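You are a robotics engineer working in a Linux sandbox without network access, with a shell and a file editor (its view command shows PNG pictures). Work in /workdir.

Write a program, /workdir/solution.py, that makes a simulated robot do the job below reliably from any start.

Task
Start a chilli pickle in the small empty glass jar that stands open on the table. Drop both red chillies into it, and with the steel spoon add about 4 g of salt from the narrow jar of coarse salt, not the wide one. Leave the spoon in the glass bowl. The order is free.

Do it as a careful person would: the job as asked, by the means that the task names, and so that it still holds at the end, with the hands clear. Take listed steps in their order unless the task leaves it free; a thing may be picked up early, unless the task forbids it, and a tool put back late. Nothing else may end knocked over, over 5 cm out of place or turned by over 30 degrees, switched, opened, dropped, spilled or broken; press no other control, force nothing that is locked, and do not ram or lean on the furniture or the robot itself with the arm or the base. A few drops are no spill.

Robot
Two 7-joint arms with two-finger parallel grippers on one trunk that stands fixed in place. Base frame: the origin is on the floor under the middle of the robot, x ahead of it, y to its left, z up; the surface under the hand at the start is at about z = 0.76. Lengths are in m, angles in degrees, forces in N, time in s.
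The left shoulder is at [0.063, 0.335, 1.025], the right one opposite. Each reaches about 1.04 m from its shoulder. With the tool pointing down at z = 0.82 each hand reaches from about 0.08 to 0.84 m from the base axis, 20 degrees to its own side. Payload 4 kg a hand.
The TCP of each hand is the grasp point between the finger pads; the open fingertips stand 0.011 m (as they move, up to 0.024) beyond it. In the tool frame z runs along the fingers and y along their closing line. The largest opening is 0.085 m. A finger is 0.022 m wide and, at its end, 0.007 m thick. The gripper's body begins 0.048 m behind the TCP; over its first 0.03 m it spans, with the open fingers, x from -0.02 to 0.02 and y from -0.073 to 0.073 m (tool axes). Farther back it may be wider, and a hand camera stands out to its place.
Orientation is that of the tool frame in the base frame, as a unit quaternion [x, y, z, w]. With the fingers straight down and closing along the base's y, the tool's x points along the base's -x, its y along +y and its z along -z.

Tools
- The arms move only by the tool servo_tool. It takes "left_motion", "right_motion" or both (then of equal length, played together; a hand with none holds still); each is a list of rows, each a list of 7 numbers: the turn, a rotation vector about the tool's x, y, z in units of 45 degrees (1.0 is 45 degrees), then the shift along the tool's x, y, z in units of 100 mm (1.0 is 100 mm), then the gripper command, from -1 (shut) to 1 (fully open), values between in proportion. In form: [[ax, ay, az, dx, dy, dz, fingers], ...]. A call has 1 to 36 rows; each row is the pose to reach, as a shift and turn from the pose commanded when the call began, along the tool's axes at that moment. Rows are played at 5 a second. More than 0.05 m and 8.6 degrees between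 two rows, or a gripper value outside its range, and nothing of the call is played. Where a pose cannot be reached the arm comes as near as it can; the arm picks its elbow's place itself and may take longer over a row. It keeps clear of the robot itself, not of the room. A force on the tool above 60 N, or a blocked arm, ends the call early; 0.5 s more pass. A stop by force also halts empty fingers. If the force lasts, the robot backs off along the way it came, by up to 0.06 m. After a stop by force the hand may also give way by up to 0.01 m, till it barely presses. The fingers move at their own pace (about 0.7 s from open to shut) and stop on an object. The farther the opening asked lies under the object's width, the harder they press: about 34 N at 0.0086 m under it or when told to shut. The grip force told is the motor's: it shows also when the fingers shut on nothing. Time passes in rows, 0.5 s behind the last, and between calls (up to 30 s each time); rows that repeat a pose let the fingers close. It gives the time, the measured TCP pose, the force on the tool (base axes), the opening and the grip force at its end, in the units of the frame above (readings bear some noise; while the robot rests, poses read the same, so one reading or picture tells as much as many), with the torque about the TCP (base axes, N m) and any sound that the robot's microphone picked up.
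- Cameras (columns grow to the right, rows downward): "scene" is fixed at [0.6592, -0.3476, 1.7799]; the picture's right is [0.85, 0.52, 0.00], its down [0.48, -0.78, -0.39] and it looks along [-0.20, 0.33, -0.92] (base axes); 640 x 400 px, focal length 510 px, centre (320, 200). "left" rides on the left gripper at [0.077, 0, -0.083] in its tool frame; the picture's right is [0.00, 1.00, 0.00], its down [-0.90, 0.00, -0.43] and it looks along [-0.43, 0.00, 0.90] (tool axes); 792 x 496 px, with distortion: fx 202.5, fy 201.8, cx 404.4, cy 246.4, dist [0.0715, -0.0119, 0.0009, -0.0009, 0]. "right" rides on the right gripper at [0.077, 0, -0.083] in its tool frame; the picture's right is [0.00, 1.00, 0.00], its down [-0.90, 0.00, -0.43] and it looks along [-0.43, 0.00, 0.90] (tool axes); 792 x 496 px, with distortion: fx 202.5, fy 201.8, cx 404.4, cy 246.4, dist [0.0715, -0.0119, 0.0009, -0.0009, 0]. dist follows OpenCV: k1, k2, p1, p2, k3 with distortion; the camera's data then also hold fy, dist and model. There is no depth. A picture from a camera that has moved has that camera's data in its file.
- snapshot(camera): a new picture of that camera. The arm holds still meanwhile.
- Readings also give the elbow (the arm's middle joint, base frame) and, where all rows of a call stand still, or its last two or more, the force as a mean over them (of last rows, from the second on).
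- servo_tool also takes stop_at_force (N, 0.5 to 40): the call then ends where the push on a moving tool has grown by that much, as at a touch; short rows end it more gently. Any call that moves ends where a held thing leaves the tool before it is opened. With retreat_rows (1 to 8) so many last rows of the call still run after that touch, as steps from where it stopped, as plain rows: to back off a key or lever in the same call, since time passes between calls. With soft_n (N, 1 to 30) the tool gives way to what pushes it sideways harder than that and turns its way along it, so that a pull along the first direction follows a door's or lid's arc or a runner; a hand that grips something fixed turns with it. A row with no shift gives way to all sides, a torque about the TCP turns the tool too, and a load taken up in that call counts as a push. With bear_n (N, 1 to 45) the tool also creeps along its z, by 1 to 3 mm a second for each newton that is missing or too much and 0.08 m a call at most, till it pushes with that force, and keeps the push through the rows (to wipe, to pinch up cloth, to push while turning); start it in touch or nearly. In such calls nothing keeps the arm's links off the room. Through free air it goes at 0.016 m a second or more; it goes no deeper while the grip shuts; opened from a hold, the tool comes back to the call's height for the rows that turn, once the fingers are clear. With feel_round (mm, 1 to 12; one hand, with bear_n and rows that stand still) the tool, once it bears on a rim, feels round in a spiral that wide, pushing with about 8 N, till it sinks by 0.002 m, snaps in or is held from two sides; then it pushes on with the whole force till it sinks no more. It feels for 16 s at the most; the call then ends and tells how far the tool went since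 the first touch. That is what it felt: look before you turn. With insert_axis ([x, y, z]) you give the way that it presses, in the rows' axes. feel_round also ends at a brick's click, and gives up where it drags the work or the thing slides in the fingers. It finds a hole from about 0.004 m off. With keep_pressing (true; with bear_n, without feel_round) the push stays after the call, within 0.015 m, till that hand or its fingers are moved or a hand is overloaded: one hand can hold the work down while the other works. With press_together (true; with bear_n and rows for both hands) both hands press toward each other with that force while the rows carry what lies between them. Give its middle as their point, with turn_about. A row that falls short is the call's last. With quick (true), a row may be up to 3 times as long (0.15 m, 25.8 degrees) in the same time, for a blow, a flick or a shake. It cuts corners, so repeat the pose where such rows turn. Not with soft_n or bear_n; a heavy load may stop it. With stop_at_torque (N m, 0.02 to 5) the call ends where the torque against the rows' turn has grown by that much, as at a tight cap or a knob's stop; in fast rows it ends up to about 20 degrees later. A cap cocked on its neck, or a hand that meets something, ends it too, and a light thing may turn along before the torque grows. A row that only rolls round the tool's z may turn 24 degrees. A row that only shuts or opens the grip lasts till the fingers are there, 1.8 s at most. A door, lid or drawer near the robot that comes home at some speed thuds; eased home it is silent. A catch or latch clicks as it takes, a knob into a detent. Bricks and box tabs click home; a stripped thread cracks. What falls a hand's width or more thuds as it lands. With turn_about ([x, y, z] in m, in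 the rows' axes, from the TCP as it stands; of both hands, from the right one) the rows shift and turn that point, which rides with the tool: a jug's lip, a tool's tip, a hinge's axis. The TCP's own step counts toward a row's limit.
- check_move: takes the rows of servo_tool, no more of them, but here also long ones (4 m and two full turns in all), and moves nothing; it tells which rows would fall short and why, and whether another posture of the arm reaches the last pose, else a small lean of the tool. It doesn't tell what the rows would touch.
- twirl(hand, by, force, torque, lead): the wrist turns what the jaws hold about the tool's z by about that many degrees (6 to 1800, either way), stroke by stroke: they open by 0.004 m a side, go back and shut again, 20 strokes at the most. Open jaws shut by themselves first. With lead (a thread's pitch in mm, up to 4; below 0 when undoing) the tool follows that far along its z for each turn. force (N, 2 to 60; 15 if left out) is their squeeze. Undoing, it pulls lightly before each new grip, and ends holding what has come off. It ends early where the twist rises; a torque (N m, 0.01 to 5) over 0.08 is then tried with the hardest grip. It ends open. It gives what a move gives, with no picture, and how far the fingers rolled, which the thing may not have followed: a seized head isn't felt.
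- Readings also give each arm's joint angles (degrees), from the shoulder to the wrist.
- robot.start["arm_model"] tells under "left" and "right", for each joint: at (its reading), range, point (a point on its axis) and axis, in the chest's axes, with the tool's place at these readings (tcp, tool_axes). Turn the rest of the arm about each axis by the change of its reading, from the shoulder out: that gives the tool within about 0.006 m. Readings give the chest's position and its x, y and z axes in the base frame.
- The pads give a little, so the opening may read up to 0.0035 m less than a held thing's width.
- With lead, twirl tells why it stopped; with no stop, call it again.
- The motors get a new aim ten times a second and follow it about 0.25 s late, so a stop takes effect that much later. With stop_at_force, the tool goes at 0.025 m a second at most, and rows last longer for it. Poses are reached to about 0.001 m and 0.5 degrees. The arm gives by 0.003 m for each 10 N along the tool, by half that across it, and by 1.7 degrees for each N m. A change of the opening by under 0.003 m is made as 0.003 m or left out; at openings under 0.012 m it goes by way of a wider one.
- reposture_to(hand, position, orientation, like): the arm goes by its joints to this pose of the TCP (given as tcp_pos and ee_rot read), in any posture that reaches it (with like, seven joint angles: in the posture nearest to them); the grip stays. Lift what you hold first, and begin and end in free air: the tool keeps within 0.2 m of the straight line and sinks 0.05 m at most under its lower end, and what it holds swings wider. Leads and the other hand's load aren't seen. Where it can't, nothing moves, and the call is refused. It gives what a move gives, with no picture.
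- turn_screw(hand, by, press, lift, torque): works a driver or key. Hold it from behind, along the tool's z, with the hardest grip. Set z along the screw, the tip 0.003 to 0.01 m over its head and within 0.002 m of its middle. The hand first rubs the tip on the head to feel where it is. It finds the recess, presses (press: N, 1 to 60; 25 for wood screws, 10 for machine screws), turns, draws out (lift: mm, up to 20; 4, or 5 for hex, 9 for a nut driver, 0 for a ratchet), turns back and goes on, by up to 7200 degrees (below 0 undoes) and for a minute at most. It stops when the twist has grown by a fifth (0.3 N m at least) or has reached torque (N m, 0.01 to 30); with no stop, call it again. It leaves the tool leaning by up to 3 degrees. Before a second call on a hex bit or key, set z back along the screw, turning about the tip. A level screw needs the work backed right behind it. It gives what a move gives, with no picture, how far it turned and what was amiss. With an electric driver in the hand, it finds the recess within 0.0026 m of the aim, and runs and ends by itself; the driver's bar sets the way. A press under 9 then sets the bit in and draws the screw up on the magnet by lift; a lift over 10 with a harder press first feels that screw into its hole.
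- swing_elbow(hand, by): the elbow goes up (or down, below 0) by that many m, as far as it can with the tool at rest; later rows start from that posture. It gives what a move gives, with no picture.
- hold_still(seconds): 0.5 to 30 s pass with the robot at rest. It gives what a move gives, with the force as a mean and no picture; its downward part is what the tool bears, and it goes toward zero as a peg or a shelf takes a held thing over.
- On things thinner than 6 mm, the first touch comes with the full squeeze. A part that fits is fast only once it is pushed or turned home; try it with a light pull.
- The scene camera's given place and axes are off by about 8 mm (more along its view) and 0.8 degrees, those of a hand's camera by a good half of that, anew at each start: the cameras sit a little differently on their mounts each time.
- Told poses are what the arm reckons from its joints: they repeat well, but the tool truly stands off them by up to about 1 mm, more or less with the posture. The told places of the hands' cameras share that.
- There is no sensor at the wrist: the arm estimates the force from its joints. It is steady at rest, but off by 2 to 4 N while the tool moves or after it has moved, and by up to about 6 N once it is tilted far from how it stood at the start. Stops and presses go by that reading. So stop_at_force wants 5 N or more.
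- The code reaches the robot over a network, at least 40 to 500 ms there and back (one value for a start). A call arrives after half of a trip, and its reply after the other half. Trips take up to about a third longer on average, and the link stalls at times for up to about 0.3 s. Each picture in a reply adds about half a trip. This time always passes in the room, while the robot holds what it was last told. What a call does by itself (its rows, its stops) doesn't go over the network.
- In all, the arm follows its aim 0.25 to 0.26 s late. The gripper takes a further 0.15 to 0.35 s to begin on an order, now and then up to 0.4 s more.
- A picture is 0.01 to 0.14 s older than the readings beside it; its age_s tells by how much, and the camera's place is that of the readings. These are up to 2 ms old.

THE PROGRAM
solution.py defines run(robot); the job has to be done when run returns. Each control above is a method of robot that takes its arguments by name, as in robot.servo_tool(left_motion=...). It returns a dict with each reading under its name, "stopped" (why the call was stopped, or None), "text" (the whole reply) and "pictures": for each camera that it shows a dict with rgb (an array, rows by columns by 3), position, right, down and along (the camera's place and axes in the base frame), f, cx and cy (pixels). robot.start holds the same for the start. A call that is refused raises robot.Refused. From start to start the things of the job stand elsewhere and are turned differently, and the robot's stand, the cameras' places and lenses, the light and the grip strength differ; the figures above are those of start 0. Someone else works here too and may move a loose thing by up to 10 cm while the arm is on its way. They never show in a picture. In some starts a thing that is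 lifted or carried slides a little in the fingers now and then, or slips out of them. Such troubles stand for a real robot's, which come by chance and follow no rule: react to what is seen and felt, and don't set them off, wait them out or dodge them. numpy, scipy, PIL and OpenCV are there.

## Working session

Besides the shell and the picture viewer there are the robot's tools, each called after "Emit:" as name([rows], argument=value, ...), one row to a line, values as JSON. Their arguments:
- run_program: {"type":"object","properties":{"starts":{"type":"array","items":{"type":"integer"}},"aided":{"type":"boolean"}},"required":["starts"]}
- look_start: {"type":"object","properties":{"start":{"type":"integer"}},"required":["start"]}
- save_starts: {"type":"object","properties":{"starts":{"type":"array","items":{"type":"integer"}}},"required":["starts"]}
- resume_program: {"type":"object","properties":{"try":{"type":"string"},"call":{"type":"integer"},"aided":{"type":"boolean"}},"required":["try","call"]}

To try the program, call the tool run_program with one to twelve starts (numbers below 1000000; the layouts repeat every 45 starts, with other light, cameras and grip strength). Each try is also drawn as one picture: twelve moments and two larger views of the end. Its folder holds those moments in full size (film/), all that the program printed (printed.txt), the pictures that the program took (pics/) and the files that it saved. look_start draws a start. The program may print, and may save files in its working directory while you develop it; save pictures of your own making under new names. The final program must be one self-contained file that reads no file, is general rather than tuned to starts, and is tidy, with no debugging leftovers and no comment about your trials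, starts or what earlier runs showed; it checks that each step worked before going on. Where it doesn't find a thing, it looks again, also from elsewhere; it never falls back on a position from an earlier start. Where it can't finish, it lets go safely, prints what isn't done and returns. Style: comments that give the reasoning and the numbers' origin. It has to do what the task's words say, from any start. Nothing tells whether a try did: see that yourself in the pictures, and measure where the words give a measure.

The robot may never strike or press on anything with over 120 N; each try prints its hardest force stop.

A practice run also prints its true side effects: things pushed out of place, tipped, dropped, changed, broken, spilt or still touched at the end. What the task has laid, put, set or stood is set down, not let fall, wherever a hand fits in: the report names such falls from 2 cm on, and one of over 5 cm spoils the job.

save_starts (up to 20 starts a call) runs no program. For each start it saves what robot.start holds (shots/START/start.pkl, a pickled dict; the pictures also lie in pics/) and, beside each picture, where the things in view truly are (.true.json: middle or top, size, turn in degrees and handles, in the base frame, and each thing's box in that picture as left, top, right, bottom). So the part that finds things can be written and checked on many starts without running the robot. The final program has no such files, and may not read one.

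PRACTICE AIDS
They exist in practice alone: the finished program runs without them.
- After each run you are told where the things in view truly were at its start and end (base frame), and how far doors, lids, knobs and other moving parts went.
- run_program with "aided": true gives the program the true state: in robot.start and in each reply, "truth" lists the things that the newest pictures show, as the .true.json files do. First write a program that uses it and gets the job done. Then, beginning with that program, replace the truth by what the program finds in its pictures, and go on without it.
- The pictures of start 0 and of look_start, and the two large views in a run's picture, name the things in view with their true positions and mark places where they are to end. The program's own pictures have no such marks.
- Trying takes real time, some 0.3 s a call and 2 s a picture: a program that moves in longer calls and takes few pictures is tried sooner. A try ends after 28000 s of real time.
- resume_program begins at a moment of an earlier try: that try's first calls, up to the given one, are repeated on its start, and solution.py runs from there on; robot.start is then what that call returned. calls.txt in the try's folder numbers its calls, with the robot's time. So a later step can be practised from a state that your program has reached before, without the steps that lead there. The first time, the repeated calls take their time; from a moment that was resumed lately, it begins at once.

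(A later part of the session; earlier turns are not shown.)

```bash
cd /workdir && cat src/40_seeing.py src/45_spoon.py src/47_jar.py src/48_salt.py
```

```text
# ---------------------------------------------------------------- finding the things

# Radius and height of the dark line that each vessel's rim draws, and the radius of its body.
RIMS = {"empty jar": (0.0344, 0.878, 0.040), "salt jar": (0.0305, 0.8835, 0.0375), "glass bowl": (0.0638, 0.8114, 0.065)}
BED = 0.797                 # height of the salt's surface in the standing jar
POD_RADIUS = 0.0045
WORKTOP = np.array([0.72, 0.0]), 0.6        # middle and half width of the part of the table that is in reach


def shade(picture):
    """Log brightness in the mix of colours in which the cloth's red and white nearly cancel,
    so that what darkens the cloth stands out."""
    return np.log(picture.rgb.astype(np.float32) + 8) @ np.float32([3.0, -1.4, -0.6])


def slid(image, rows, columns):
    """Each cell gets the value that lies so many cells on."""
    return cv2.warpAffine(image, np.float32([[1, 0, columns], [0, 1, rows]]), image.shape[::-1],
                          flags=cv2.INTER_LINEAR | cv2.WARP_INVERSE_MAP)


def ring_votes(picture, grid, radius, z):
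    """For a ring round each cell: the share of it that shows as a thin dark line (0 to 1), and
    the weight of that finding, which grows with sharpness and with how much of the ring is in view."""
    points = grid.points(z)
    pixel = picture.grain(points)
    weight = (picture.shows(points) * np.minimum(1, 0.0017 / pixel) ** 2).astype(np.float32)
    flat = blur(picture.sample(blur(shade(picture), 0.5), points), 0.0011 / grid.step)
    scale = (0.002 / grid.step) ** 2
    xx, yy, xy = (cv2.Sobel(flat, cv2.CV_32F, a, b, scale=scale / 4) for a, b in ((0, 2), (2, 0), (1, 1)))
    votes, total = np.zeros((2,) + grid.shape, np.float32)
    for c, s, _ in circle((0, 0, 0), 1, n=48).astype(np.float32):
        across = c * c * xx + 2 * c * s * xy + s * s * yy
        along = xx + yy - across
        dark = np.clip((across - np.abs(along)) / 0.08, -0.5, 1)       # clipped, so a strong edge counts no more
        votes += slid(dark * weight, c * radius / grid.step, s * radius / grid.step)
        total += slid(weight, c * radius / grid.step, s * radius / grid.step)
    return votes / 48, total / 48


def vessel_scores(pictures, name, grid, apart=()):
    """How well that vessel's rim fits round each cell: about 0.5 for the real one, under 0.25 for chance.
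    It is a mean over the pictures, and a ring at another height shows in one of them at the most.
    The salt jar must also show its white salt."""
    votes, total = np.sum([ring_votes(p, grid, *RIMS[name][:2]) for p in pictures], 0)
    score, points = votes / (total + 0.25), grid.points(BED)
    if name == "salt jar":
        white = np.clip((0.5 - fused(pictures, [redness(p) for p in pictures], points)) / 0.3, 0, 1)
        score *= 0.4 + 0.6 * blur(white, 0.01 / grid.step)
    for other in apart:
        score[np.linalg.norm(points[..., :2] - other[:2], axis=-1) < 0.06] = 0
    return score


def find_vessel(pictures, name, near, reach, apart=()):
    """The best place for that vessel's rim within reach of near, and its score."""
    grid = Grid.around(near, reach + RIMS[name][0] + 0.006, 0.001 if reach < 0.05 else 0.002)
    within = np.abs(grid.points(0)[..., :2] - near[:2]).max(-1) <= reach
    cell, best = peak(vessel_scores(pictures, name, grid, apart) * within)
    return grid.at(cell, RIMS[name][1]), best


def redness(picture):
    """How much redder than grey each pixel is, in units of the cloth's range in this picture:
    0 for its palest threads, 1 for its reddest. That takes out the camera's colour cast."""
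    red = np.log(picture.rgb.astype(np.float32) + 8) @ np.float32([1, -1, 0])
    points = Grid((0.25, -0.45), (1.1, 0.4), 0.005).points(TABLE)
    cloth = picture.sample(red, points)[picture.shows(points)]
    cloth = cloth[cloth > 0.02] if np.sum(cloth > 0.02) > 500 else np.array([0.1, 0.75])
    pale, deep = np.percentile(cloth, [8, 88])
    return (red - pale) / (deep - pale)


def fused(pictures, images, points):
    """Mean of the pictures' values at these points, with the sharper ones counting more."""
    weights = [p.shows(points) * (0.002 / p.grain(points)) ** 3 for p in pictures]
    values = [p.sample(image, points) for p, image in zip(pictures, images)]
    return np.float32(np.sum(np.multiply(weights, values), 0) / (sum(weights) + 1e-6))


def find_chillies(pictures, grid):
    """Red pods, reddest first: about 70 by 9 mm and twice as red as the cloth, which the dark spikes
    of pepper are not. Each comes as a pose on its middle, x along it; from afar they blur to 17 mm."""
    points = grid.points(TABLE + POD_RADIUS + 0.0015)
    red = blur(fused(pictures, [redness(p) for p in pictures], points), 0.001 / grid.step)
    parts = ndimage.label(cv2.morphologyEx(np.uint8(red > 1.55), cv2.MORPH_CLOSE, np.ones((3, 3))))[0]
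    pods = []
    for k in 1 + np.flatnonzero(np.bincount(parts.ravel())[1:] * grid.step ** 2 > 0.00015):
        body, strength = points[parts == k], np.percentile(red[parts == k], 80)
        centre = body.mean(0)
        axis = np.linalg.svd(body - centre, full_matrices=False)[2][0]
        side = np.cross(UP, axis)
        s, t = (body - centre) @ axis, (body - centre) @ side
        bend = np.polyfit(s, t, 2)
        length, width = np.ptp(s), 3.5 * np.std(t - np.polyval(bend, s))
        if 0.035 < length < 0.1 and width < 0.025: DEBUG('   cand', centre.round(3), 'len %.3f w %.4f str %.2f' % (length, width, strength))
        if 0.048 < length < 0.09 and width < 0.02 and strength > 1.95:
            middle = centre + bend[2] * side - 0.0015 * UP
            pods.append((strength, pose(middle, axes(UP, axis + bend[1] * side))))
    return [pod for _, pod in sorted(pods, key=lambda found: -found[0])]


def red_in_jar(picture, rim):
    """Area (square m) of chilli red within the jar's outline."""
    outline = np.vstack([circle([*rim[:2], z], 0.036, n=24) for z in (TABLE, rim[2])])
    within = cv2.fillConvexPoly(np.zeros(picture.rgb.shape[:2], np.uint8), cv2.convexHull(np.int32(picture.project(outline))), 1)
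    pixel = np.linalg.norm(outline.mean(0) - picture.eye) / picture.focal[0]
    return float(np.sum(within * picture.free() * (blur(redness(picture), 0.6) > 1.55)) * pixel ** 2)


# The spoon's frame: origin at the handle's end, z along the handle, x toward the hollow side.
# Rows: distance from the end, half width, height over the handle's plane.
# The bowl is an ellipse of 56 by 37 mm, a little narrower toward the tip.
SPOON = np.array([[0, 0, 0], [2, 3, 0], [5, 4.5, 0], [10, 5.7, 0], [18, 6.5, 0], [35, 6.5, 0], [70, 5.8, 0], [85, 4.2, 0],
                  [98, 3, -1.5], [108, 4, -4]] + [[140 + 28 * np.cos(t), 18.5 * np.sin(t) * (1 - 0.065 * np.cos(t)), -4]
                                                  for t in np.linspace(2.8, 0, 18)]) / 1000
SPOON_TIP = np.array([-0.004, 0, 0.168])
SPOON_OVERHANG = 0.0585     # of the handle beyond the glass bowl's rim, when the tip has slid to the far wall
BY_THE_FACES = pose(rotation=turn([0, 0, 1], 90))       # the right tool in the spoon's frame, its camera to the right


def spoon_outline(first, last, step=0.0035):
    """Points on the edge of that stretch of the spoon, and the directions out of it."""
    ring = np.vstack([SPOON[:, ::-1], (SPOON[:, ::-1] * [1, -1, 1])[::-1]])
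    run = np.concatenate([[0], np.cumsum(np.linalg.norm(np.diff(ring, axis=0), axis=1))])
    at = np.arange(0.001, run[-1], step)
    edge, ahead = (np.column_stack([np.interp(at + d, run, c) for c in ring.T]) for d in (0, 0.001))
    out = np.cross(ahead - edge, [1, 0, 0])
    keep = (first <= edge[:, 2]) & (edge[:, 2] <= last)
    return edge[keep], (out / np.linalg.norm(out, axis=1, keepdims=True))[keep]


def steel_features(picture):
    """Redness, log brightness, and whether the gripper is in the way."""
    return np.dstack([blur(redness(picture), 0.6), blur(np.log(picture.rgb[..., 0].astype(np.float32) + 8), 0.6),
                      picture.free().astype(np.float32)])


def outline_score(pictures, features, poses, outline, spread=0.0):
    """How well a steel shape fits at each pose, up to 1: grey inside, and either redder outside or
    a step in brightness. Steel mirrors the room, so it may be the darker or the lighter side."""
    edge, out = outline
    score, count = np.zeros((2, len(poses)))
    for p, feature in zip(pictures, features):
        reach = max(spread, 0.0005, 1.1 * np.linalg.norm(carry(poses[0], edge.mean(0)) - p.eye) / p.focal[0])
        inner, outer = (p.sample(feature, (edge + d * out) @ poses[:, :3, :3].transpose(0, 2, 1) + poses[:, None, :3, 3])
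                        for d in (-min(reach, 0.003), reach))
        seen = (inner[..., 2] * outer[..., 2] > 0.99) * min(1, 0.002 / reach + spread / 0.004)
        grey = np.clip((0.55 - inner[..., 0]) / 0.4, 0, 1)
        step = np.tanh((outer[..., 0] - inner[..., 0]) / 0.4) + np.tanh(np.abs(outer[..., 1] - inner[..., 1]) / 0.5)
        score += np.mean(seen * grey * step / 2, 1)
        count += np.mean(seen, 1)
    return score / (count + 0.15)


def climb(score, start, spread, rounds=6, tries=160):
    """Best parameters near start, by sampling ever closer round the best ones so far."""
    random = np.random.default_rng(0)
    best, spread = np.array(start, float), np.array(spread, float)
    for _ in range(rounds):
        trials = np.vstack([best, best + spread * random.standard_normal((tries, len(best)))])
        top = trials[np.argsort(-score(trials))[:tries // 12]]
        best, spread = top[:4].mean(0), 0.3 * spread + 0.8 * top.std(0)
    return best, float(score(best[None])[0])


def leaning(bowl, x):
    """Poses of a spoon that leans in the bowl, from rows of: the azimuth where it lies on the rim,
    its skew from that radius, how far it sticks out, its lift. Its tip lies 45 mm under the rim."""
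    slope = np.degrees(np.arcsin(0.0452 / (SPOON_TIP[2] - np.clip(x[:, 2], 0.03, 0.1))))
    rim = np.array([bowl[0], bowl[1], 0.8157]) + RIMS["glass bowl"][0] * heading(x[:, 0], 0 * slope).T + np.outer(x[:, 3], UP)
    turns = Rotation.from_euler("ZY", np.column_stack([x[:, 0] + x[:, 1] + 180, slope]), degrees=True).as_matrix()
    poses = np.tile(np.eye(4), (len(x), 1, 1))
    poses[:, :3, :3] = turns @ axes([1, 0, 0], UP)
    poses[:, :3, 3] = rim - x[:, 2:3] * poses[:, :3, 2]
    return poses


def find_leaning_spoon(pictures, bowl):
    features = [steel_features(p) for p in pictures]
    handle, whole = spoon_outline(0, 0.075), spoon_outline(0, 0.125)
    guesses = np.array(list(itertools.product(range(0, 360, 3), range(-30, 31, 5), (0.055, 0.065), [0])))
    guess = guesses[np.argmax(outline_score(pictures, features, leaning(bowl, guesses), handle, 0.003))]

    def score(x):
        return (outline_score(pictures, features, leaning(bowl, x), whole)
                - 0.01 * np.sum(((x[:, 2:] - [SPOON_OVERHANG, 0]) / [0.007, 0.002]) ** 2, 1))

    best, fit = climb(score, guess, [1.5, 3, 0.004, 0.0007])
    DEBUG('   spoon', best.round(4), round(fit, 2))
    return leaning(bowl, best[None])[0], fit


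def held_spoon_poses(x):
    """Poses in the tool frame from rows of: the handle's end (3), its turn in the pads' plane and out of it."""
    poses = np.tile(np.eye(4), (len(x), 1, 1))
    poses[:, :3, :3], poses[:, :3, 3] = Rotation.from_euler("YX", x[:, 3:], degrees=True).as_matrix(), x[:, :3]
    return poses @ inverse(BY_THE_FACES)


def fit_held_spoon(picture, tool, guess):
    """The spoon's pose in the hand whose tool is at that pose, from the other hand's picture, and how
    well it fits. The flat pads leave it free to slide and turn in their plane, and little else."""
    features = [steel_features(picture)]
    distance = np.linalg.norm(carry(tool @ guess, SPOON_TIP) - picture.eye)
    outline = spoon_outline(0.115, 1, 0.0015) if distance < 0.1 else spoon_outline(0.05, 1, 0.0025)
    usual = np.array([guess[0, 3], 0, guess[2, 3], np.degrees(np.arctan2(guess[0, 2], guess[2, 2])), 0])
    loose = np.array([0.002, 0.0004, 0.007, 3.5, 0.6])

    def score(x, spread=0.0):
        return (outline_score([picture], features, tool @ held_spoon_poses(x), outline, spread)
                - 0.004 * np.sum(((x - usual) / loose) ** 2, 1))

    rough, _ = climb(lambda x: score(x, 0.003), usual, loose, rounds=3, tries=500)
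    rough, _ = climb(lambda x: score(x, 0.0015), rough, loose / 3, rounds=2)
    best, fit = max((climb(score, start, [0.001, 0.0003, 0.0015, 0.7, 0.4]) for start in (rough, usual)), key=lambda found: found[1])
    DEBUG('   held spoon', round(distance, 3), best.round(4), round(fit, 2), carry(held_spoon_poses(best[None])[0], SPOON_TIP).round(4))
    return held_spoon_poses(best[None])[0], fit


# The salt jar's frame: origin in the middle of its mouth, z up its axis, x away from the hand.
JAR_HEIGHT = 0.1225
# Seen from the hand that holds it, the glass draws dark lines along the rim, the far side of the
# neck's foot and the near side of the shoulder. Rows: radius, depth under the rim, from and to (degrees).
JAR_LINES = ((0.0303, 0, -180, 180), (0.029, 0.0145, -80, 80), (0.0362, 0.027, 125, 235))
JAR_RIM_EDGES = ((0.0313, 0, -180, 180), (0.028, 0, -180, 180))


def held_jar_poses(x):
    """Poses in the tool frame from rows of: the mouth (3) and the axis' lean back toward the hand."""
    poses = np.tile(np.eye(4), (len(x), 1, 1))
    poses[:, :3, :3] = Rotation.from_euler("Y", x[:, 3], degrees=True).as_matrix() @ axes([1, 0, 0], [0, 0, 1])
    poses[:, :3, 3] = x[:, :3]
    return poses


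def fit_held_jar(picture, guess):
    """The jar's pose in the hand, from that hand's own picture, and how well it fits (up to 1)."""
    grey = np.log(picture.rgb.astype(np.float32).mean(2) + 10)
    dark = np.tanh((blur(grey, 6) - blur(grey, 1.8)) / 0.25)
    slope = np.dstack([cv2.Sobel(blur(grey, 1), cv2.CV_32F, a, b, scale=1 / 8) for a, b in ((1, 0), (0, 1))])

    def arcs(x, rows, ahead=0.0):
        points = np.array([r * heading(np.linspace(a, b, 48) + ahead, np.zeros(48)).T - d * UP for r, d, a, b in rows])
        poses = (picture.tool @ held_jar_poses(x))[:, None]
        return points @ poses[..., :3, :3].swapaxes(-1, -2) + poses[..., None, :3, 3]

    def lines(x):
        return picture.sample(dark, arcs(x, JAR_LINES)).mean((1, 2))

    def edges(x):
        points = arcs(x, JAR_RIM_EDGES)
        run = picture.project(arcs(x, JAR_RIM_EDGES, 1.0)) - picture.project(points)
        run /= np.linalg.norm(run, axis=-1, keepdims=True)
        g = picture.sample(slope, points)
        across, along = np.abs(g[..., 0] * run[..., 1] - g[..., 1] * run[..., 0]), np.abs(np.sum(g * run, -1))
        return np.tanh((across - 2 * along) / 0.12).mean((1, 2))

    # A jar that slides turns about the pads, which lie at the TCP, and moves along its axis or out of them.
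    lean = np.degrees(np.arctan2(-guess[2, 2], guess[0, 2]))
    trials = np.array([[*turn([0, 1, 0], more) @ (guess[:3, 3] + up * guess[:3, 2] + out * guess[:3, 0]), lean + more]
                       for more in np.arange(-16, 16.1, 1) for up in np.arange(-0.022, 0.0101, 0.001)
                       for out in np.arange(-0.006, 0.0061, 0.002)])
    starts, rough = [[*guess[:3, 3], lean]], lines(trials)
    for _ in range(6):
        starts.append(trials[np.argmax(rough)])
        rough[np.all(np.abs(trials - starts[-1]) < [0.0015, 1, 0.0015, 2.5], 1)] = -1

    def score(x):
        return (edges(x) + lines(x)) / 2

    fits = [climb(score, start, [0.0007, 0.0007, 0.0007, 1.2], tries=120) for start in starts]
    fits = [climb(score, start, [0.0005, 0.0003, 0.0005, 1.0], tries=120) for start, _ in fits]
    best, fit = max(fits, key=lambda found: found[1])
    DEBUG('   held jar', best.round(4), round(fit, 2), [round(f, 2) for _, f in fits])
    return held_jar_poses(best[None])[0], fit


JAR_FLOOR = 0.768           # height of the grains on the floor of the standing jar


def disc(diameter):
    return cv2.getStructuringElement(cv2.MORPH_ELLIPSE, (diameter, diameter))


def salt_in_jar(picture, bare, rim):
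    """Grams on the jar's floor, from two pictures from above, one of them taken while it was bare. So
    little salt lies in one layer, and is what has grown brighter in green and blue, where the cloth is dark."""
    grid = Grid.around(rim, 0.05, 0.00025)
    points = grid.points(TABLE)
    scale = (picture.eye[2] - JAR_FLOOR) / (picture.eye[2] - TABLE)
    floor = np.linalg.norm((picture.eye + scale * (points - picture.eye) - rim)[..., :2], axis=-1) < 0.0368
    now, then = (blur(p.sample(np.float32(p.rgb[..., 1:].mean(2)), points), 0.8) + 8 for p in (picture, bare))

    def misfit(shift):
        change = np.log(now / slid(then, *shift).clip(1))[floor]
        return np.mean(np.minimum(np.abs(change - np.median(change)), 0.1))

    then = slid(then, *min(itertools.product(range(-5, 6), repeat=2), key=misfit)).clip(1)
    # The cloth between the grains tells how the light has changed.
    change = np.log(now / then)
    light = np.median(change[floor])
    for _ in range(2):
        cloth = np.float32(floor & (cv2.dilate(np.uint8(np.abs(change - light) > 0.1), disc(5)) == 0))
        light = blur(change * cloth, 24) / (blur(cloth, 24) + 1e-9)
    then, brighter = then * np.exp(light), floor & (change - light > 0.1)
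    # However blurred, a grain ends about halfway between its own white and the cloth; a bit further
    # out, for its shaded facets.
    white = cv2.dilate(now * brighter, disc(13))
    salt = cv2.morphologyEx(np.uint8(brighter & (now - then > 0.4 * (white - then))), cv2.MORPH_CLOSE, disc(3))
    parts, count = ndimage.label(cv2.morphologyEx(salt, cv2.MORPH_OPEN, disc(5)))
    if not count:
        return 0.0
    peaks = ndimage.maximum(now, parts, np.arange(1, count + 1))
    grains = np.isin(parts, 1 + np.flatnonzero(peaks > 0.75 * np.percentile(now[parts > 0], 95)))
    if DEBUG: picture.mask, picture.points = np.uint8(grains), points
    # A small grain of 0.08 g covers 10 square mm, a big one of 0.33 g 43.
    return float(0.008 * grains.sum() * (1000 * grid.step * scale) ** 2)


def salt_on_spoon(picture, spoon, heaped):
    """Grams in the spoon's bowl, from close by, good to about a fifth. Bare steel is smooth but for
    one long highlight; only among grains do edges run two ways at once."""
    cell = 0.2
    middle = carry(spoon, (-0.005, 0, 0.148))
    facing = axes(middle - picture.eye, spoon[:3, 2])
    points = middle + (np.moveaxis(np.indices((260, 220)), 0, -1) - [130, 110]) @ facing[:, :2].T * cell / 1000
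    outline = np.zeros(picture.rgb.shape[:2], np.uint8)
    cv2.fillPoly(outline, [np.int32(np.rint(picture.project(carry(spoon, spoon_outline(0.12, 1, 0.001)[0]))))], 1)
    bowl = picture.sample(outline, points)
    inner = np.float32(cv2.erode(bowl, disc(13)))
    a, b = np.gradient(blur(np.log(picture.sample(picture.rgb.astype(np.float32).mean(2), points) + 70), 1.8))
    size = np.hypot(a, b)
    noise = np.percentile(np.abs(a - blur(a, 6))[40:110, 60:160], 60)       # the bowl's rear half is mostly bare
    a, b = (np.clip((size - 3 * noise - 0.001) / 0.006, 0, 1) * g / (size + 1e-9) * inner for g in (a, b))
    aa, bb, ab = (blur(g, 4.5) / (blur(inner, 4.5) + 1e-3) for g in (a * a, b * b, a * b))
    corners = (aa + bb) / 2 - np.hypot((aa - bb) / 2, ab)
    salt = ndimage.binary_fill_holes(cv2.morphologyEx(np.uint8(corners > 0.06) * bowl, cv2.MORPH_CLOSE, disc(15)))
    salt = cv2.erode(np.uint8(salt) | 1 - bowl, disc(7)) & bowl
    area = salt.sum() * cell ** 2
    if DEBUG: picture.mask, picture.points, picture.area = salt, points, area
    # The heap grows higher as it grows wider: 430 square mm weigh 5.2 g as scooped, 3.6 g once tipped level.
    return float(0.0041 * area + (1.87e-5 if heaped else 1.0e-5) * area ** 2)
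```

```bash
cd /workdir && cat src/60_job.py
```

```text
# ---------------------------------------------------------------- handling and looking

# Where the hands look from: position, azimuth and dip of the tool. The camera looks 25 degrees lower.
VIEWS = (("left", (0.48, 0.27, 1.04), -8, 56), ("right", (0.46, -0.22, 1.04), 15, 56),
         ("right", (0.68, -0.17, 1.02), 20, 42), ("left", (0.78, 0.25, 1.02), -12, 42))
MORE_VIEWS = (("left", (0.72, 0.45, 1.04), 20, 42), ("right", (0.70, -0.45, 1.04), -15, 42),
              ("right", (0.55, -0.10, 1.06), 35, 65), ("left", (0.55, 0.10, 1.06), -35, 65))
NEAR_VIEWS = (("right", (0.42, -0.28, 1.05), 0, 70), ("left", (0.42, 0.08, 1.05), -20, 70))
REST = {"left": pose((0.52, 0.33, 1.05), axes(heading(0, 50), UP)),
        "right": pose((0.57, -0.28, 1.05), axes(heading(58, 15), UP))}


class Slipped(Exception):
    """A thing has left the fingers, or was never between them."""


def back(T, distance):
    return shifted(T, -distance * T[:3, 2])


class Worker(Hands):
    """Knows where the vessels stand and what the hands hold, and keeps checking both."""

    def __init__(self, robot):
        super().__init__(robot)
        self.pictures = [self.picture(h, robot.start) for h in HANDS]
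        self.places = {}                        # middle of each vessel's rim
        self.trails = {}                        # places that a jar has been seen at since salt was poured or set down in it
        self.held = {h: None for h in HANDS}
        self.in_hand = {}                       # pose of the held thing in the tool frame
        self.bulk = {}                          # balls round it, in its own frame
        self.width = {}                         # opening that the fingers read on it
        self.on_spoon = 0.0                     # grams of salt

    def go(self, hand, *poses, **options):
        arrived = self.move(hand, *poses, **options)
        self.feel(hand, arrived)
        if not arrived:
            raise GiveUp("the %s hand was stopped (%s)" % (hand, self.stop))

    def go_best(self, hand, options, opening=None, make_room=True, **more):
        """Where there is no way, the other hand may be what bars it."""
        try:
            index = self.reach(hand, options, None if self.held[hand] else opening, **more)
        except GiveUp as reason:
            DEBUG('   BARRED', hand, reason, self.stop)
            self.feel(hand, False)
            if not make_room or gap(self.aim[OTHER[hand]], REST[OTHER[hand]])[0] < 0.01:
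                raise
            self.rest(OTHER[hand], make_room=False)
            return self.go_best(hand, options, opening, False, **more)
        self.feel(hand, True)
        return index

    def feel(self, hand, arrived):
        """Fingers that have lost their thing shut further."""
        if self.held[hand] and not arrived:
            self.now = self.robot.hold_still(seconds=1.0)
        for h in HANDS:
            if self.held[h] and (self.opening(h) < 0.35 * self.width[h] or h == hand and "left the tool" in (self.stop or "")):
                name = self.held[h]
                self.release(h, self.width[h] + 0.02)
                raise Slipped("the %s slipped out of the %s hand" % (name, h))

    def grasp(self, hand, name, widths, in_hand, balls):
        """Shuts the fingers; balls (x, y, z, radius) give the thing's bulk in its own frame."""
        before, width = self.opening(hand), self.fingers(hand, 0.0)
        DEBUG('   grasp', hand, name, width, self.now[hand + '_finger_force'], self.now[hand + '_contact_force'], self.now['time_s'])
        if not widths[0] <= width <= widths[1]:
            self.fingers(hand, before)
            self.go(hand, back(self.aim[hand], 0.06), step=0.02)
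            raise Slipped("the %s hand did not get hold of the %s" % (hand, name))
        self.held[hand], self.width[hand], self.bulk[hand] = name, width, balls
        self.hold(hand, in_hand)

    def hold(self, hand, in_hand):
        self.in_hand[hand] = in_hand
        self.load[hand] = [(*carry(in_hand, ball[:3]), ball[3]) for ball in self.bulk[hand]]

    def release(self, hand, opening):
        self.held[hand], self.load[hand] = None, []
        self.fingers(hand, opening)

    def holding(self, hand, thing):
        """The tool pose that has the held thing at this pose."""
        return thing @ inverse(self.in_hand[hand])

    def rise(self, hand):
        """Straight up, till the hand is over the jars; at full stretch it has to draw in, too."""
        here = self.aim[hand]
        if here[2, 3] < 0.95:
            inward = unit((self.arms[hand].shoulder - here[:3, 3]) * [1, 1, 0])
            ends = [shifted(here, (0.96 - here[2, 3]) * UP + more * inward) for more in (0, 0.03, 0.08)]
            short = self.arms[hand].follow(np.tile(self.joints(hand), (3, 1)), [line(here, end) for end in ends])[1].max(1)
            self.go(hand, ends[int(np.argmin(np.maximum(short, 0.002)))], step=0.025)

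    def rest(self, hand, make_room=True):
        """Aside and high up. A hand that would spill salt on the way stays where it is."""
        if self.held[hand] != "salt jar" and not (self.held[hand] == "spoon" and self.on_spoon):
            self.rise(hand)
            self.go_best(hand, [(0, [REST[hand] @ BY_THE_FACES if self.held[hand] == "spoon" else REST[hand]])], 0.085, make_room)

    def insist(self, step):
        """A step starts from what it sees and holds, so after a mishap it is simply begun again:
        up to eight times after a slip, twice after anything else."""
        patience = 8
        while True:
            try:
                return step()
            except (Slipped, GiveUp, self.robot.Refused) as mishap:
                DEBUG('MISHAP', mishap, self.now['time_s'], self.stop, [self.tool(h)[:3, 3].round(3) for h in HANDS])
                patience -= 1 if isinstance(mishap, Slipped) else 3
                if patience < 0:
                    raise GiveUp(mishap)
                print("Trying again: %s." % mishap)

    def look_from(self, views):
        """Pictures from those of the views that a free hand can get to."""
        pictures = []
        for hand, position, azimuth, dip in views:
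            options = [(100 * more, [pose(position + more * UP, axes(heading(azimuth, dip), UP))]) for more in (0, 0.05)]
            if not self.held[hand] and self.rank(hand, options, 0.085, HANDS):
                self.go_best(hand, options, opening=0.085)
                pictures.append(self.picture(hand))
        return pictures

    def note(self, name, place):
        self.places[name] = place
        self.trails.get(name, []).append(place)
        self.room.glass[name] = (place[0], place[1], RIMS[name][2], RIMS[name][1] + 0.001)
        self.room.clear(place, RIMS[name][2] + 0.03)

    def place(self, name):
        if name not in self.places:
            raise GiveUp("the %s was not found" % name)
        return self.places[name]

    def survey(self):
        """Looks over the table, sets the cameras right and finds the three vessels."""
        for views in (VIEWS, MORE_VIEWS):
            self.pictures += self.look_from(views)
            calibrate(self.pictures[-8:], self.mounts)
            self.room.survey(self.pictures)
            for name in ("salt jar", "glass bowl", "empty jar"):
                others = [place for other, place in self.places.items() if other != name]
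                place, score = find_vessel(self.pictures, name, *WORKTOP, others)
                DEBUG(name, place.round(4), round(score, 2))
                if score > 0.27:
                    self.note(name, place)
            if len(self.places) == 3:
                return

    def view(self, hand):
        """A picture in which what the hand holds is known to hide the room."""
        picture = self.picture(hand)
        picture.cover = [(*carry(picture.tool, ball[:3]), ball[3]) for ball in self.load[hand]]
        return picture

    def still_there(self, name, hand):
        """Checks a vessel's place and makes it more exact. One that is off by over 4 mm may be on the
        move, so two looks have to agree. The flatter the view, the less of the rim shows, and a ring just
        where it is expected needs less proof. Returns the last picture, or None if the vessel is gone."""
        for _ in range(4):
            picture, last = self.view(hand), self.places[name]
            place, score = find_vessel([picture], name, last, 0.012)
            needed = np.interp(dip_of(last - picture.eye), (25, 45), (0.2, 0.27))
            DEBUG('   check', name, place.round(4), (place - last).round(4), round(score, 2), 'dip', round(dip_of(last - picture.eye)), TRUTH(name))
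            if np.linalg.norm(place - last) < 0.004 and score > 0.8 * needed:
                self.note(name, place)
                return picture
            if score < 0.36:
                further, better = find_vessel([picture], name, last, 0.045)
                DEBUG('   wider', further.round(4), round(better, 2))
                if better > 0.36:
                    place = further
                elif score < needed:
                    return None
            self.note(name, place)
        return None

    def find_again(self, name, hand):
        """A vessel is not where it was: it may have been moved by up to 0.1 m. The hand goes to the spots
        that show that patch best, and does not turn, so that it spills nothing. One picture can mistake
        a ring at another height for the rim; two from 9 cm apart cannot."""
        self.rise(hand)
        last, picture = self.places[name], self.view(hand)
        others = [place for other, place in self.places.items() if other != name and other in self.room.glass]
        offsets = np.arange(-0.36, 0.37, 0.04)
        spots = np.array([[last[0] + x, last[1] + y, z] for x in offsets for y in offsets for z in (0.98, 1.04, 1.10)])
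        patch = np.vstack([circle(last, radius, n=12) for radius in (0.04, 0.09, 0.13)]) - (spots - picture.tool[:3, 3])[:, None]
        merit = np.mean(picture.shows(patch) * np.minimum(1, 0.0015 / picture.grain(patch)) ** 2, 1)
        merit -= 0.4 * np.linalg.norm(spots - picture.tool[:3, 3], axis=1)
        grid, pictures, scores = Grid.around(last, 0.28, 0.002), [], []
        away = np.linalg.norm(grid.points(last[2]) - last, axis=-1)
        for reach in (0, 0.13, 0.13, 0.21, 0.21):
            order = np.argsort(-merit)[:120]
            ways = [line(self.aim[hand], pose(spot, self.aim[hand][:3, :3]), 0.025) for spot in spots[order]]
            postures = self.arms[hand].follow(np.tile(self.joints(hand), (len(ways), 1)), ways)
            best = int(np.argmin(self.costs(hand, *postures, self.opening(hand), (name,)) / 100 - merit[order]))
            if self.can(hand, ways[best][-1:], (name,)):
                self.go(hand, ways[best][-1], step=0.025)
            merit[np.linalg.norm(spots - spots[order[best]], axis=1) < 0.09] = -1
            pictures.append(self.view(hand))
            scores.append(ndimage.maximum_filter(vessel_scores(pictures[-1:], name, grid, others), 4))
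            cell, score = peak(np.sort(scores, 0)[-2:].min(0) * (away < reach))
            DEBUG('   again', name, grid.at(cell, 0).round(4), round(score, 2), TRUTH(name))
            if score > 0.24:
                return self.note(name, find_vessel(pictures, name, grid.at(cell, 0), 0.008)[0])
        raise GiveUp("the %s is not to be seen" % name)

    def come_to(self, hand, name, options_for, closer=0, **more):
        """Goes to the first pose of the best option for that vessel, and on by so many more, and makes
        sure at both that the vessel has not been moved meanwhile. Returns the option's index and the
        last picture."""
        for _ in range(4):
            index = self.go_best(hand, options_for(self.place(name)), **more)
            picture = self.still_there(name, hand)
            if picture and closer:
                self.go(hand, *options_for(self.places[name])[index][1][1:closer + 1], step=0.02, swing=5)
                picture = self.still_there(name, hand)
            if picture:
                return index, picture
            self.find_again(name, hand)
        raise GiveUp("the %s does not stay in its place" % name)

    def look_at(self, hand, name, aside=0, dip=50):
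        """A picture of that vessel from about 0.2 m, seen so far aside of the way that the arm reaches."""
        def options(place):
            toward = azimuth_of(place - self.arms[hand].shoulder) + aside
            return [(abs(more) / 20 + far * 10 + steeper / 5, [pose(place - far * z, axes(z, UP))])
                    for more in (0, -20, 20) for steeper in (0, 20) for far in (0.2, 0.26)
                    for z in [heading(toward + more, dip + steeper)]]

        return self.come_to(hand, name, options, opening=0.085)[1]
```

```bash
cd /workdir && sed -n 1,260p src/70_salt.py
```

```text
# ---------------------------------------------------------------- the salt

SALT_WANTED = 4.0
SPOON_BALLS = [(0, 0, z, 0.008) for z in (0.06, 0.08, 0.1)] + [(-0.004, 0, z, 0.017) for z in (0.128, 0.153)]
JAR_TILT = 75               # the salt heaps at about 45 degrees, so it gathers at the low wall and stays in
JAR_ROLL = 50               # about the jar's axis, which brings the left camera over its mouth
UPRIGHT, DRAWN_BACK, JUST_SHORT, OVER_SPOON = range(4)      # the jar's poses at the place of scooping
SHOW = (0.018, 0.006, -10)  # where in the salt jar's mouth the spoon is shown to the left camera
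GRAMS_PER_DEPTH = 500       # each mm that the spoon goes further into the heap loads half a gram


def spoon_at(place, azimuth, dip, roll=0.0):
    """Pose of the spoon with its tip at that place."""
    R = axes(heading(azimuth, dip), UP) @ turn([0, 0, 1], roll)
    return pose(place - R @ SPOON_TIP, R)


def spoon_in_jar(jar, depth, low, slant, roll=0.0):
    """Pose of the spoon in the tilted jar: its tip so deep under the rim and so far from the axis
    toward the low wall, its handle steeper than the axis by slant."""
    axis = jar[:3, 2]
    down = -unit(UP - axis * axis[2])
    return spoon_at(jar[:3, 3] - depth * axis + low * down, azimuth_of(-axis), dip_of(-axis) + slant, roll)


def from_behind(spoon):
    """The right hand looks with its camera on top, rolls, and takes the handle's last 40 mm by its flat
    faces. It closes 2 mm high and 1.5 degrees flatter, so it lifts the spoon and doesn't lever it on the rim."""
    in_line = spoon @ pose((0.002, 0, 0.017), turn([0, 1, 0], 1.5))
    grip = in_line @ BY_THE_FACES
    return [shifted(back(in_line, 0.075), 0.02 * UP), back(grip, 0.05), grip, shifted(back(grip, 0.01), 0.09 * UP)]


class Salter(Worker):
    """The salt lies 90 mm down in a jar with a mouth of 56 mm, where a spoon can't be levelled. So the
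    left hand tilts that jar toward the spoon in the right hand."""

    def __init__(self, robot):
        super().__init__(robot)
        self.salt = 0.0             # grams in the pickle jar
        self.spooned = 0.0          # grams that were seen on the spoon on their way there
        self.bare = None            # picture of its floor without salt and its place then; () if none was to be had
        self.heap = 0.0655          # depth under the tilted jar's rim at which the spoon meets salt
        self.home = None            # pose in which the salt jar stood
        self.slide = np.zeros(3)    # from there to where it left the table
        self.station = None         # its poses for scooping
        self.jar_fit = 0.34         # least score at which the jar is taken as seen in the hand
        self.spoon = None           # pose of the spoon in the glass bowl, as long as that is known

    # -- the spoon

    def see_spoon(self, pictures):
        spoon, fit = find_leaning_spoon(pictures, self.place("glass bowl"))
        self.spoon = spoon if fit > 0.22 else None
        for along in (0, 0.03) * (fit > 0.22):
            self.room.clear(carry(spoon, (0, 0, along)), 0.035)
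        return self.spoon is not None

    def look_for_spoon(self):
        """The free hands look into the glass bowl, then again from elsewhere."""
        for hand in HANDS:
            self.rise(hand)
        for more, dip in ((0, 50), (35, 35)):
            pictures = []
            for hand in (h for h in HANDS if not self.held[h]):
                pictures.append(self.look_at(hand, "glass bowl", more * (1 if hand == "right" else -1), dip))
                if self.see_spoon(pictures):
                    return
                self.rest(hand)
        raise GiveUp("the spoon is not to be seen in the glass bowl")

    def spoon_still_there(self, hand):
        """A last look before the fingers go to the handle."""
        picture = self.still_there("glass bowl", hand)
        if not picture:
            self.spoon = None
            self.find_again("glass bowl", hand)
        return bool(picture) and self.see_spoon([picture])

    def turn_spoon(self, turns):
        """The left hand pinches the handle from above and turns the spoon round in its bowl by one
        of these (penalty, degrees)."""
        def keys(by, dip, side, swing):
            outward = azimuth_of(-self.spoon[:3, 2])
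            z = heading(outward, dip)
            grip = pose(carry(self.spoon, (0, 0, 0.029)) - 0.014 * z, axes(z, side * heading(outward, dip - 90)))
            steps = np.linspace(0, by, 1 + int(np.ceil(abs(by) / swing)))
            arc = [swung(shifted(grip, 0.012 * UP), self.places["glass bowl"], UP, step) for step in steps]
            view = shifted(back(grip, 0.08), 0.02 * UP - 0.07 * heading(outward) * (side > 0))     # the bowl clear of the fingers
            return [view, back(grip, 0.06), grip, *arc, shifted(arc[-1], -0.0115 * UP), shifted(back(arc[-1], 0.05), 0.04 * UP)]

        ways = [(penalty + abs(dip - 70) / 10 + (side < 0), (by, dip, side))
                for penalty, by in turns for dip in (50, 60, 70, 85) for side in (1, -1)]
        index = self.go_best("left", [(p, keys(*way, 30)) for p, way in ways], opening=0.085, skip=("glass bowl",))
        planned = self.spoon
        if not self.spoon_still_there("left") or gap(planned, self.spoon)[0] > 0.025:
            return
        _, over, grip, *arc, down, away = keys(*ways[index][1], 7.5)
        spoon, self.spoon = self.spoon, None
        self.go("left", over, opening=0.036, step=0.015)
        self.go("left", grip, step=0.015)
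        self.grasp("left", "spoon", (0.009, 0.016), inverse(grip) @ spoon, [])
        self.go("left", arc[0], step=0.006)
        self.go("left", *arc[1:], swing=8)
        self.go("left", down, step=0.004)
        self.release("left", 0.036)
        self.go("left", away)
        self.spoon = swung(spoon, self.places["glass bowl"], UP, ways[index][1][0])

    def take_spoon(self):
        """The scoop needs the spoon in line with the right hand. Where its handle points away from
        that hand, the left one turns it first."""
        for _ in range(7):
            if self.spoon is None:
                self.look_for_spoon()
            bowl = self.places["glass bowl"]
            off = wrap(azimuth_of(self.arms["right"].shoulder - bowl) - azimuth_of(-self.spoon[:3, 2]))
            turns = [0] + [wrap(off + more) for more in range(-45, 46, 15)]
            options = [(abs(wrap(by - off)) / 15, from_behind(swung(self.spoon, bowl, UP, by))) for by in turns]
            ranked = self.rank("right", options, 0.036, ("glass bowl", "left"))
            if not ranked:
                raise GiveUp("the right hand cannot get at the spoon")
            costs = {turns[index]: cost for cost, index, _ in ranked[::-1]}
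            if costs.get(0, np.inf) > ranked[0][0] + 8:
                good = sorted(costs, key=costs.get)[:3]
                whole = [(costs[by] + abs(by + more) / 90, by + more) for by in good for more in (0, -360 * np.sign(by))]
                partly = [(30, part * by) for _, by in whole[:2] for part in (0.35, 0.6)]
                self.make_way("right", bowl)
                self.turn_spoon(whole + partly)
                continue
            self.make_way("left", bowl)
            planned = self.spoon
            self.go_best("right", [(0, from_behind(planned))], opening=0.036, skip=("glass bowl",))
            if self.spoon_still_there("right") and gap(planned, self.spoon)[0] < 0.025:
                spoon, self.spoon = self.spoon, None
                _, near, grip, up = from_behind(spoon)
                self.go("right", near, grip, step=0.015, swing=8.2)
                self.grasp("right", "spoon", (0.0008, 0.004), pose((0, 0, -0.017)) @ inverse(BY_THE_FACES), SPOON_BALLS)
                self.on_spoon = 0.0
                return self.go("right", up, step=0.02)
        raise GiveUp("the spoon could not be taken")

    def make_way(self, hand, place):
        if np.linalg.norm(self.aim[hand][:3, 3] - place) < 0.27 and gap(self.aim[hand], REST[hand])[0] > 0.01:
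            self.rest(hand)

    def see_held_spoon(self, picture):
        """The handle slides and turns between the pads now and then. Returns whether they still have
        25 mm of it, and it still lies along them."""
        for more in (0, 12, -12, 24, -24):
            guess = swung(self.in_hand["right"], np.array([0, 0, 0.01]), [0, 1, 0], more)
            seen, fit = fit_held_spoon(picture, self.tool("right"), guess)
            if fit > (0.3 if more else 0.22):
                self.hold("right", seen)
                break
        held = self.in_hand["right"]
        return held[2, 3] < 0 and abs(carry(held, (0, 0, 0.025))[0]) < 0.009 and held[2, 2] > np.cos(np.radians(13))

    def show_spoon(self):
        """The right camera cannot see the spoon past its own finger, so the free left hand looks at it."""
        self.rise("right")
        self.go_best("right", [(0, [self.holding("right", spoon_at(np.array([0.64, 0.03, 1.0]), 75, 5))])])
        self.rise("left")
        return all([self.see_held_spoon(picture) for picture in self.look_from([("left", (0.60, 0.04, 1.07), -10, 45)])])

    def lay_spoon_down(self):
        """Leans the spoon in the glass bowl, 1 mm over where it will rest and with its tip 4 mm short of
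        the far wall, so that it doesn't push the bowl."""
        def options(bowl):
            toward = azimuth_of(self.arms["right"].shoulder - bowl)
            rests = leaning(bowl, np.array([[toward + more, 0, SPOON_OVERHANG + 0.004, 0.001] for more in range(-45, 46, 15)]))
            grips = [self.holding("right", rest) for rest in rests]
            return [(abs(k - 3), [shifted(back(grip, 0.01), 0.09 * UP), shifted(grip, 0.015 * UP), grip, back(grip, 0.055),
                                  from_behind(rest)[0]]) for k, (grip, rest) in enumerate(zip(grips, rests))]

        self.show_spoon()
        self.rest("left")
        index, _ = self.come_to("right", "glass bowl", options, skip=("glass bowl",))
        _, near, grip, *away = options(self.places["glass bowl"])[index][1]
        self.go("right", near, step=0.02)
        self.go("right", grip, step=0.005)
        self.release("right", 0.036)
        self.go("right", *away, step=0.025, swing=8.2)
        self.spoon_still_there("right")

    # -- the salt jar

    def slide_for(self, rim, azimuth):
        """Beyond 0.9 m the shoulder can barely lift the full jar, so that is first drawn in along the
        table. None where something stands in the way."""
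        ray = (rim - self.arms["left"].shoulder) * [1, 1, 0]
        slide = -max(0, np.linalg.norm(ray) - 0.895) / (unit(ray) @ heading(azimuth)) * heading(azimuth)
        foot = np.array([[[*(rim + slide)[:2], TABLE + 0.04, 0.04]]])
        return None if slide.any() and self.room.crowding(foot, 0.005, ("salt jar",)).max() > 0 else slide

    def take_salt_jar(self):
        """From the side and low down, near its centre of mass, where the 3.5 N of its weight cannot
        turn it between the pads. The palm stays just clear of the glass."""
        def options(rim):
            toward = azimuth_of(rim - self.arms["left"].shoulder)
            found = []
            for more, dip, rise in itertools.product(range(-60, 61, 12), (20, 26), (0.0, 0.05)):
                short, slide = 0.002 if dip == 20 else 0.0055, self.slide_for(rim, toward + more)
                grip = pose([*rim[:2], TABLE + 0.052] - short * heading(toward + more), axes(heading(toward + more, dip), UP))
                drawn = shifted(grip, 0.002 * UP + (0 if slide is None else slide))
                held = inverse(pose([*rim[:2], TABLE + JAR_HEIGHT], axes(UP, grip[:3, 2]))) @ grip
                found.append((abs(more) / 25 + (dip - 20) / 2 + rise * 10 + 20 * (slide is None),
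                              [shifted(back(grip, 0.095), (0.015 + rise) * UP), shifted(back(grip, 0.055), rise / 2 * UP),
                               grip, drawn, shifted(drawn, 0.14 * UP), *[jar @ held for jar in self.station_at(0.62, 0.18, 0)]]))
            return found

        self.rise("left")
        index, _ = self.come_to("left", "salt jar", options, closer=1, opening=0.085, skip=("salt jar",))
        _, near, grip, drawn, up, *_ = options(self.places["salt jar"])[index][1]
        self.go("left", near, grip, step=0.015)
        self.home = pose([*self.places["salt jar"][:2], TABLE + JAR_HEIGHT], axes(UP, grip[:3, 2]))
        self.slide = (drawn - grip)[:3, 3] * [1, 1, 0]
        self.grasp("left", "salt jar", (0.069, 0.079), inverse(grip) @ self.home, [(0, 0, -0.085, 0.04), (0, 0, -0.03, 0.04)])
        self.station = None
        self.room.glass.pop("salt jar", None)
        self.go("left", *line(grip, drawn, 0.012), up, step=0.02)

    def see_held_jar(self):
        """Whether the jar shows where it should be in the hand. In poor light the score is lower
        throughout, so the same low score is not doubted twice."""
        seen, fit = fit_held_jar(self.picture("left"), self.in_hand["left"])
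        if fit < self.jar_fit or abs(self.opening("left") - self.width["left"]) > 0.004:
            self.jar_fit = min(self.jar_fit, max(0.85 * fit, 0.24))
            return False
        self.hold("left", seen)
        return True

    def jar_sits_well(self):
        """A jar that has slid far would lead the spoon's handle against the left camera."""
        if not self.see_held_jar():
            return False
        camera = carry(inverse(self.in_hand["left"]), (0.077, 0, -0.083))
        DEBUG('   camera in jar frame', camera.round(4))
        return camera[0] < -0.035 and camera[2] < 0.05

    def jar_stage(self):
        return int(np.argmin([np.dot(gap(self.aim["left"], self.holding("left", jar)), (1, 0.003)) for jar in self.station]))

    def move_jar(self, stage):
        """Along the station's poses, from the one that the jar is nearest to."""
        keys, now = [self.holding("left", jar) for jar in self.station], self.jar_stage()
        way = keys[now + 1:stage + 1] if stage > now else keys[stage:now][::-1]
        self.go("left", *way or [keys[stage]], step=0.02, swing=6)

    def part_hands(self):
        """The jar draws back from the spoon, which first comes to the middle of its mouth."""
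        if self.held["left"] and self.station and self.jar_stage() > DRAWN_BACK:
            if self.held["right"] and gap(self.aim["right"], *self.in_jar(self.station[-1], SHOW))[0] > 0.005:
                self.go("right", *self.in_jar(self.station[-1], SHOW), step=0.01, swing=5)
            self.move_jar(DRAWN_BACK)

    def put_salt_jar_back(self):
        """To the place and the turn that it had. It is lowered till the table takes it: the last 8 mm
```

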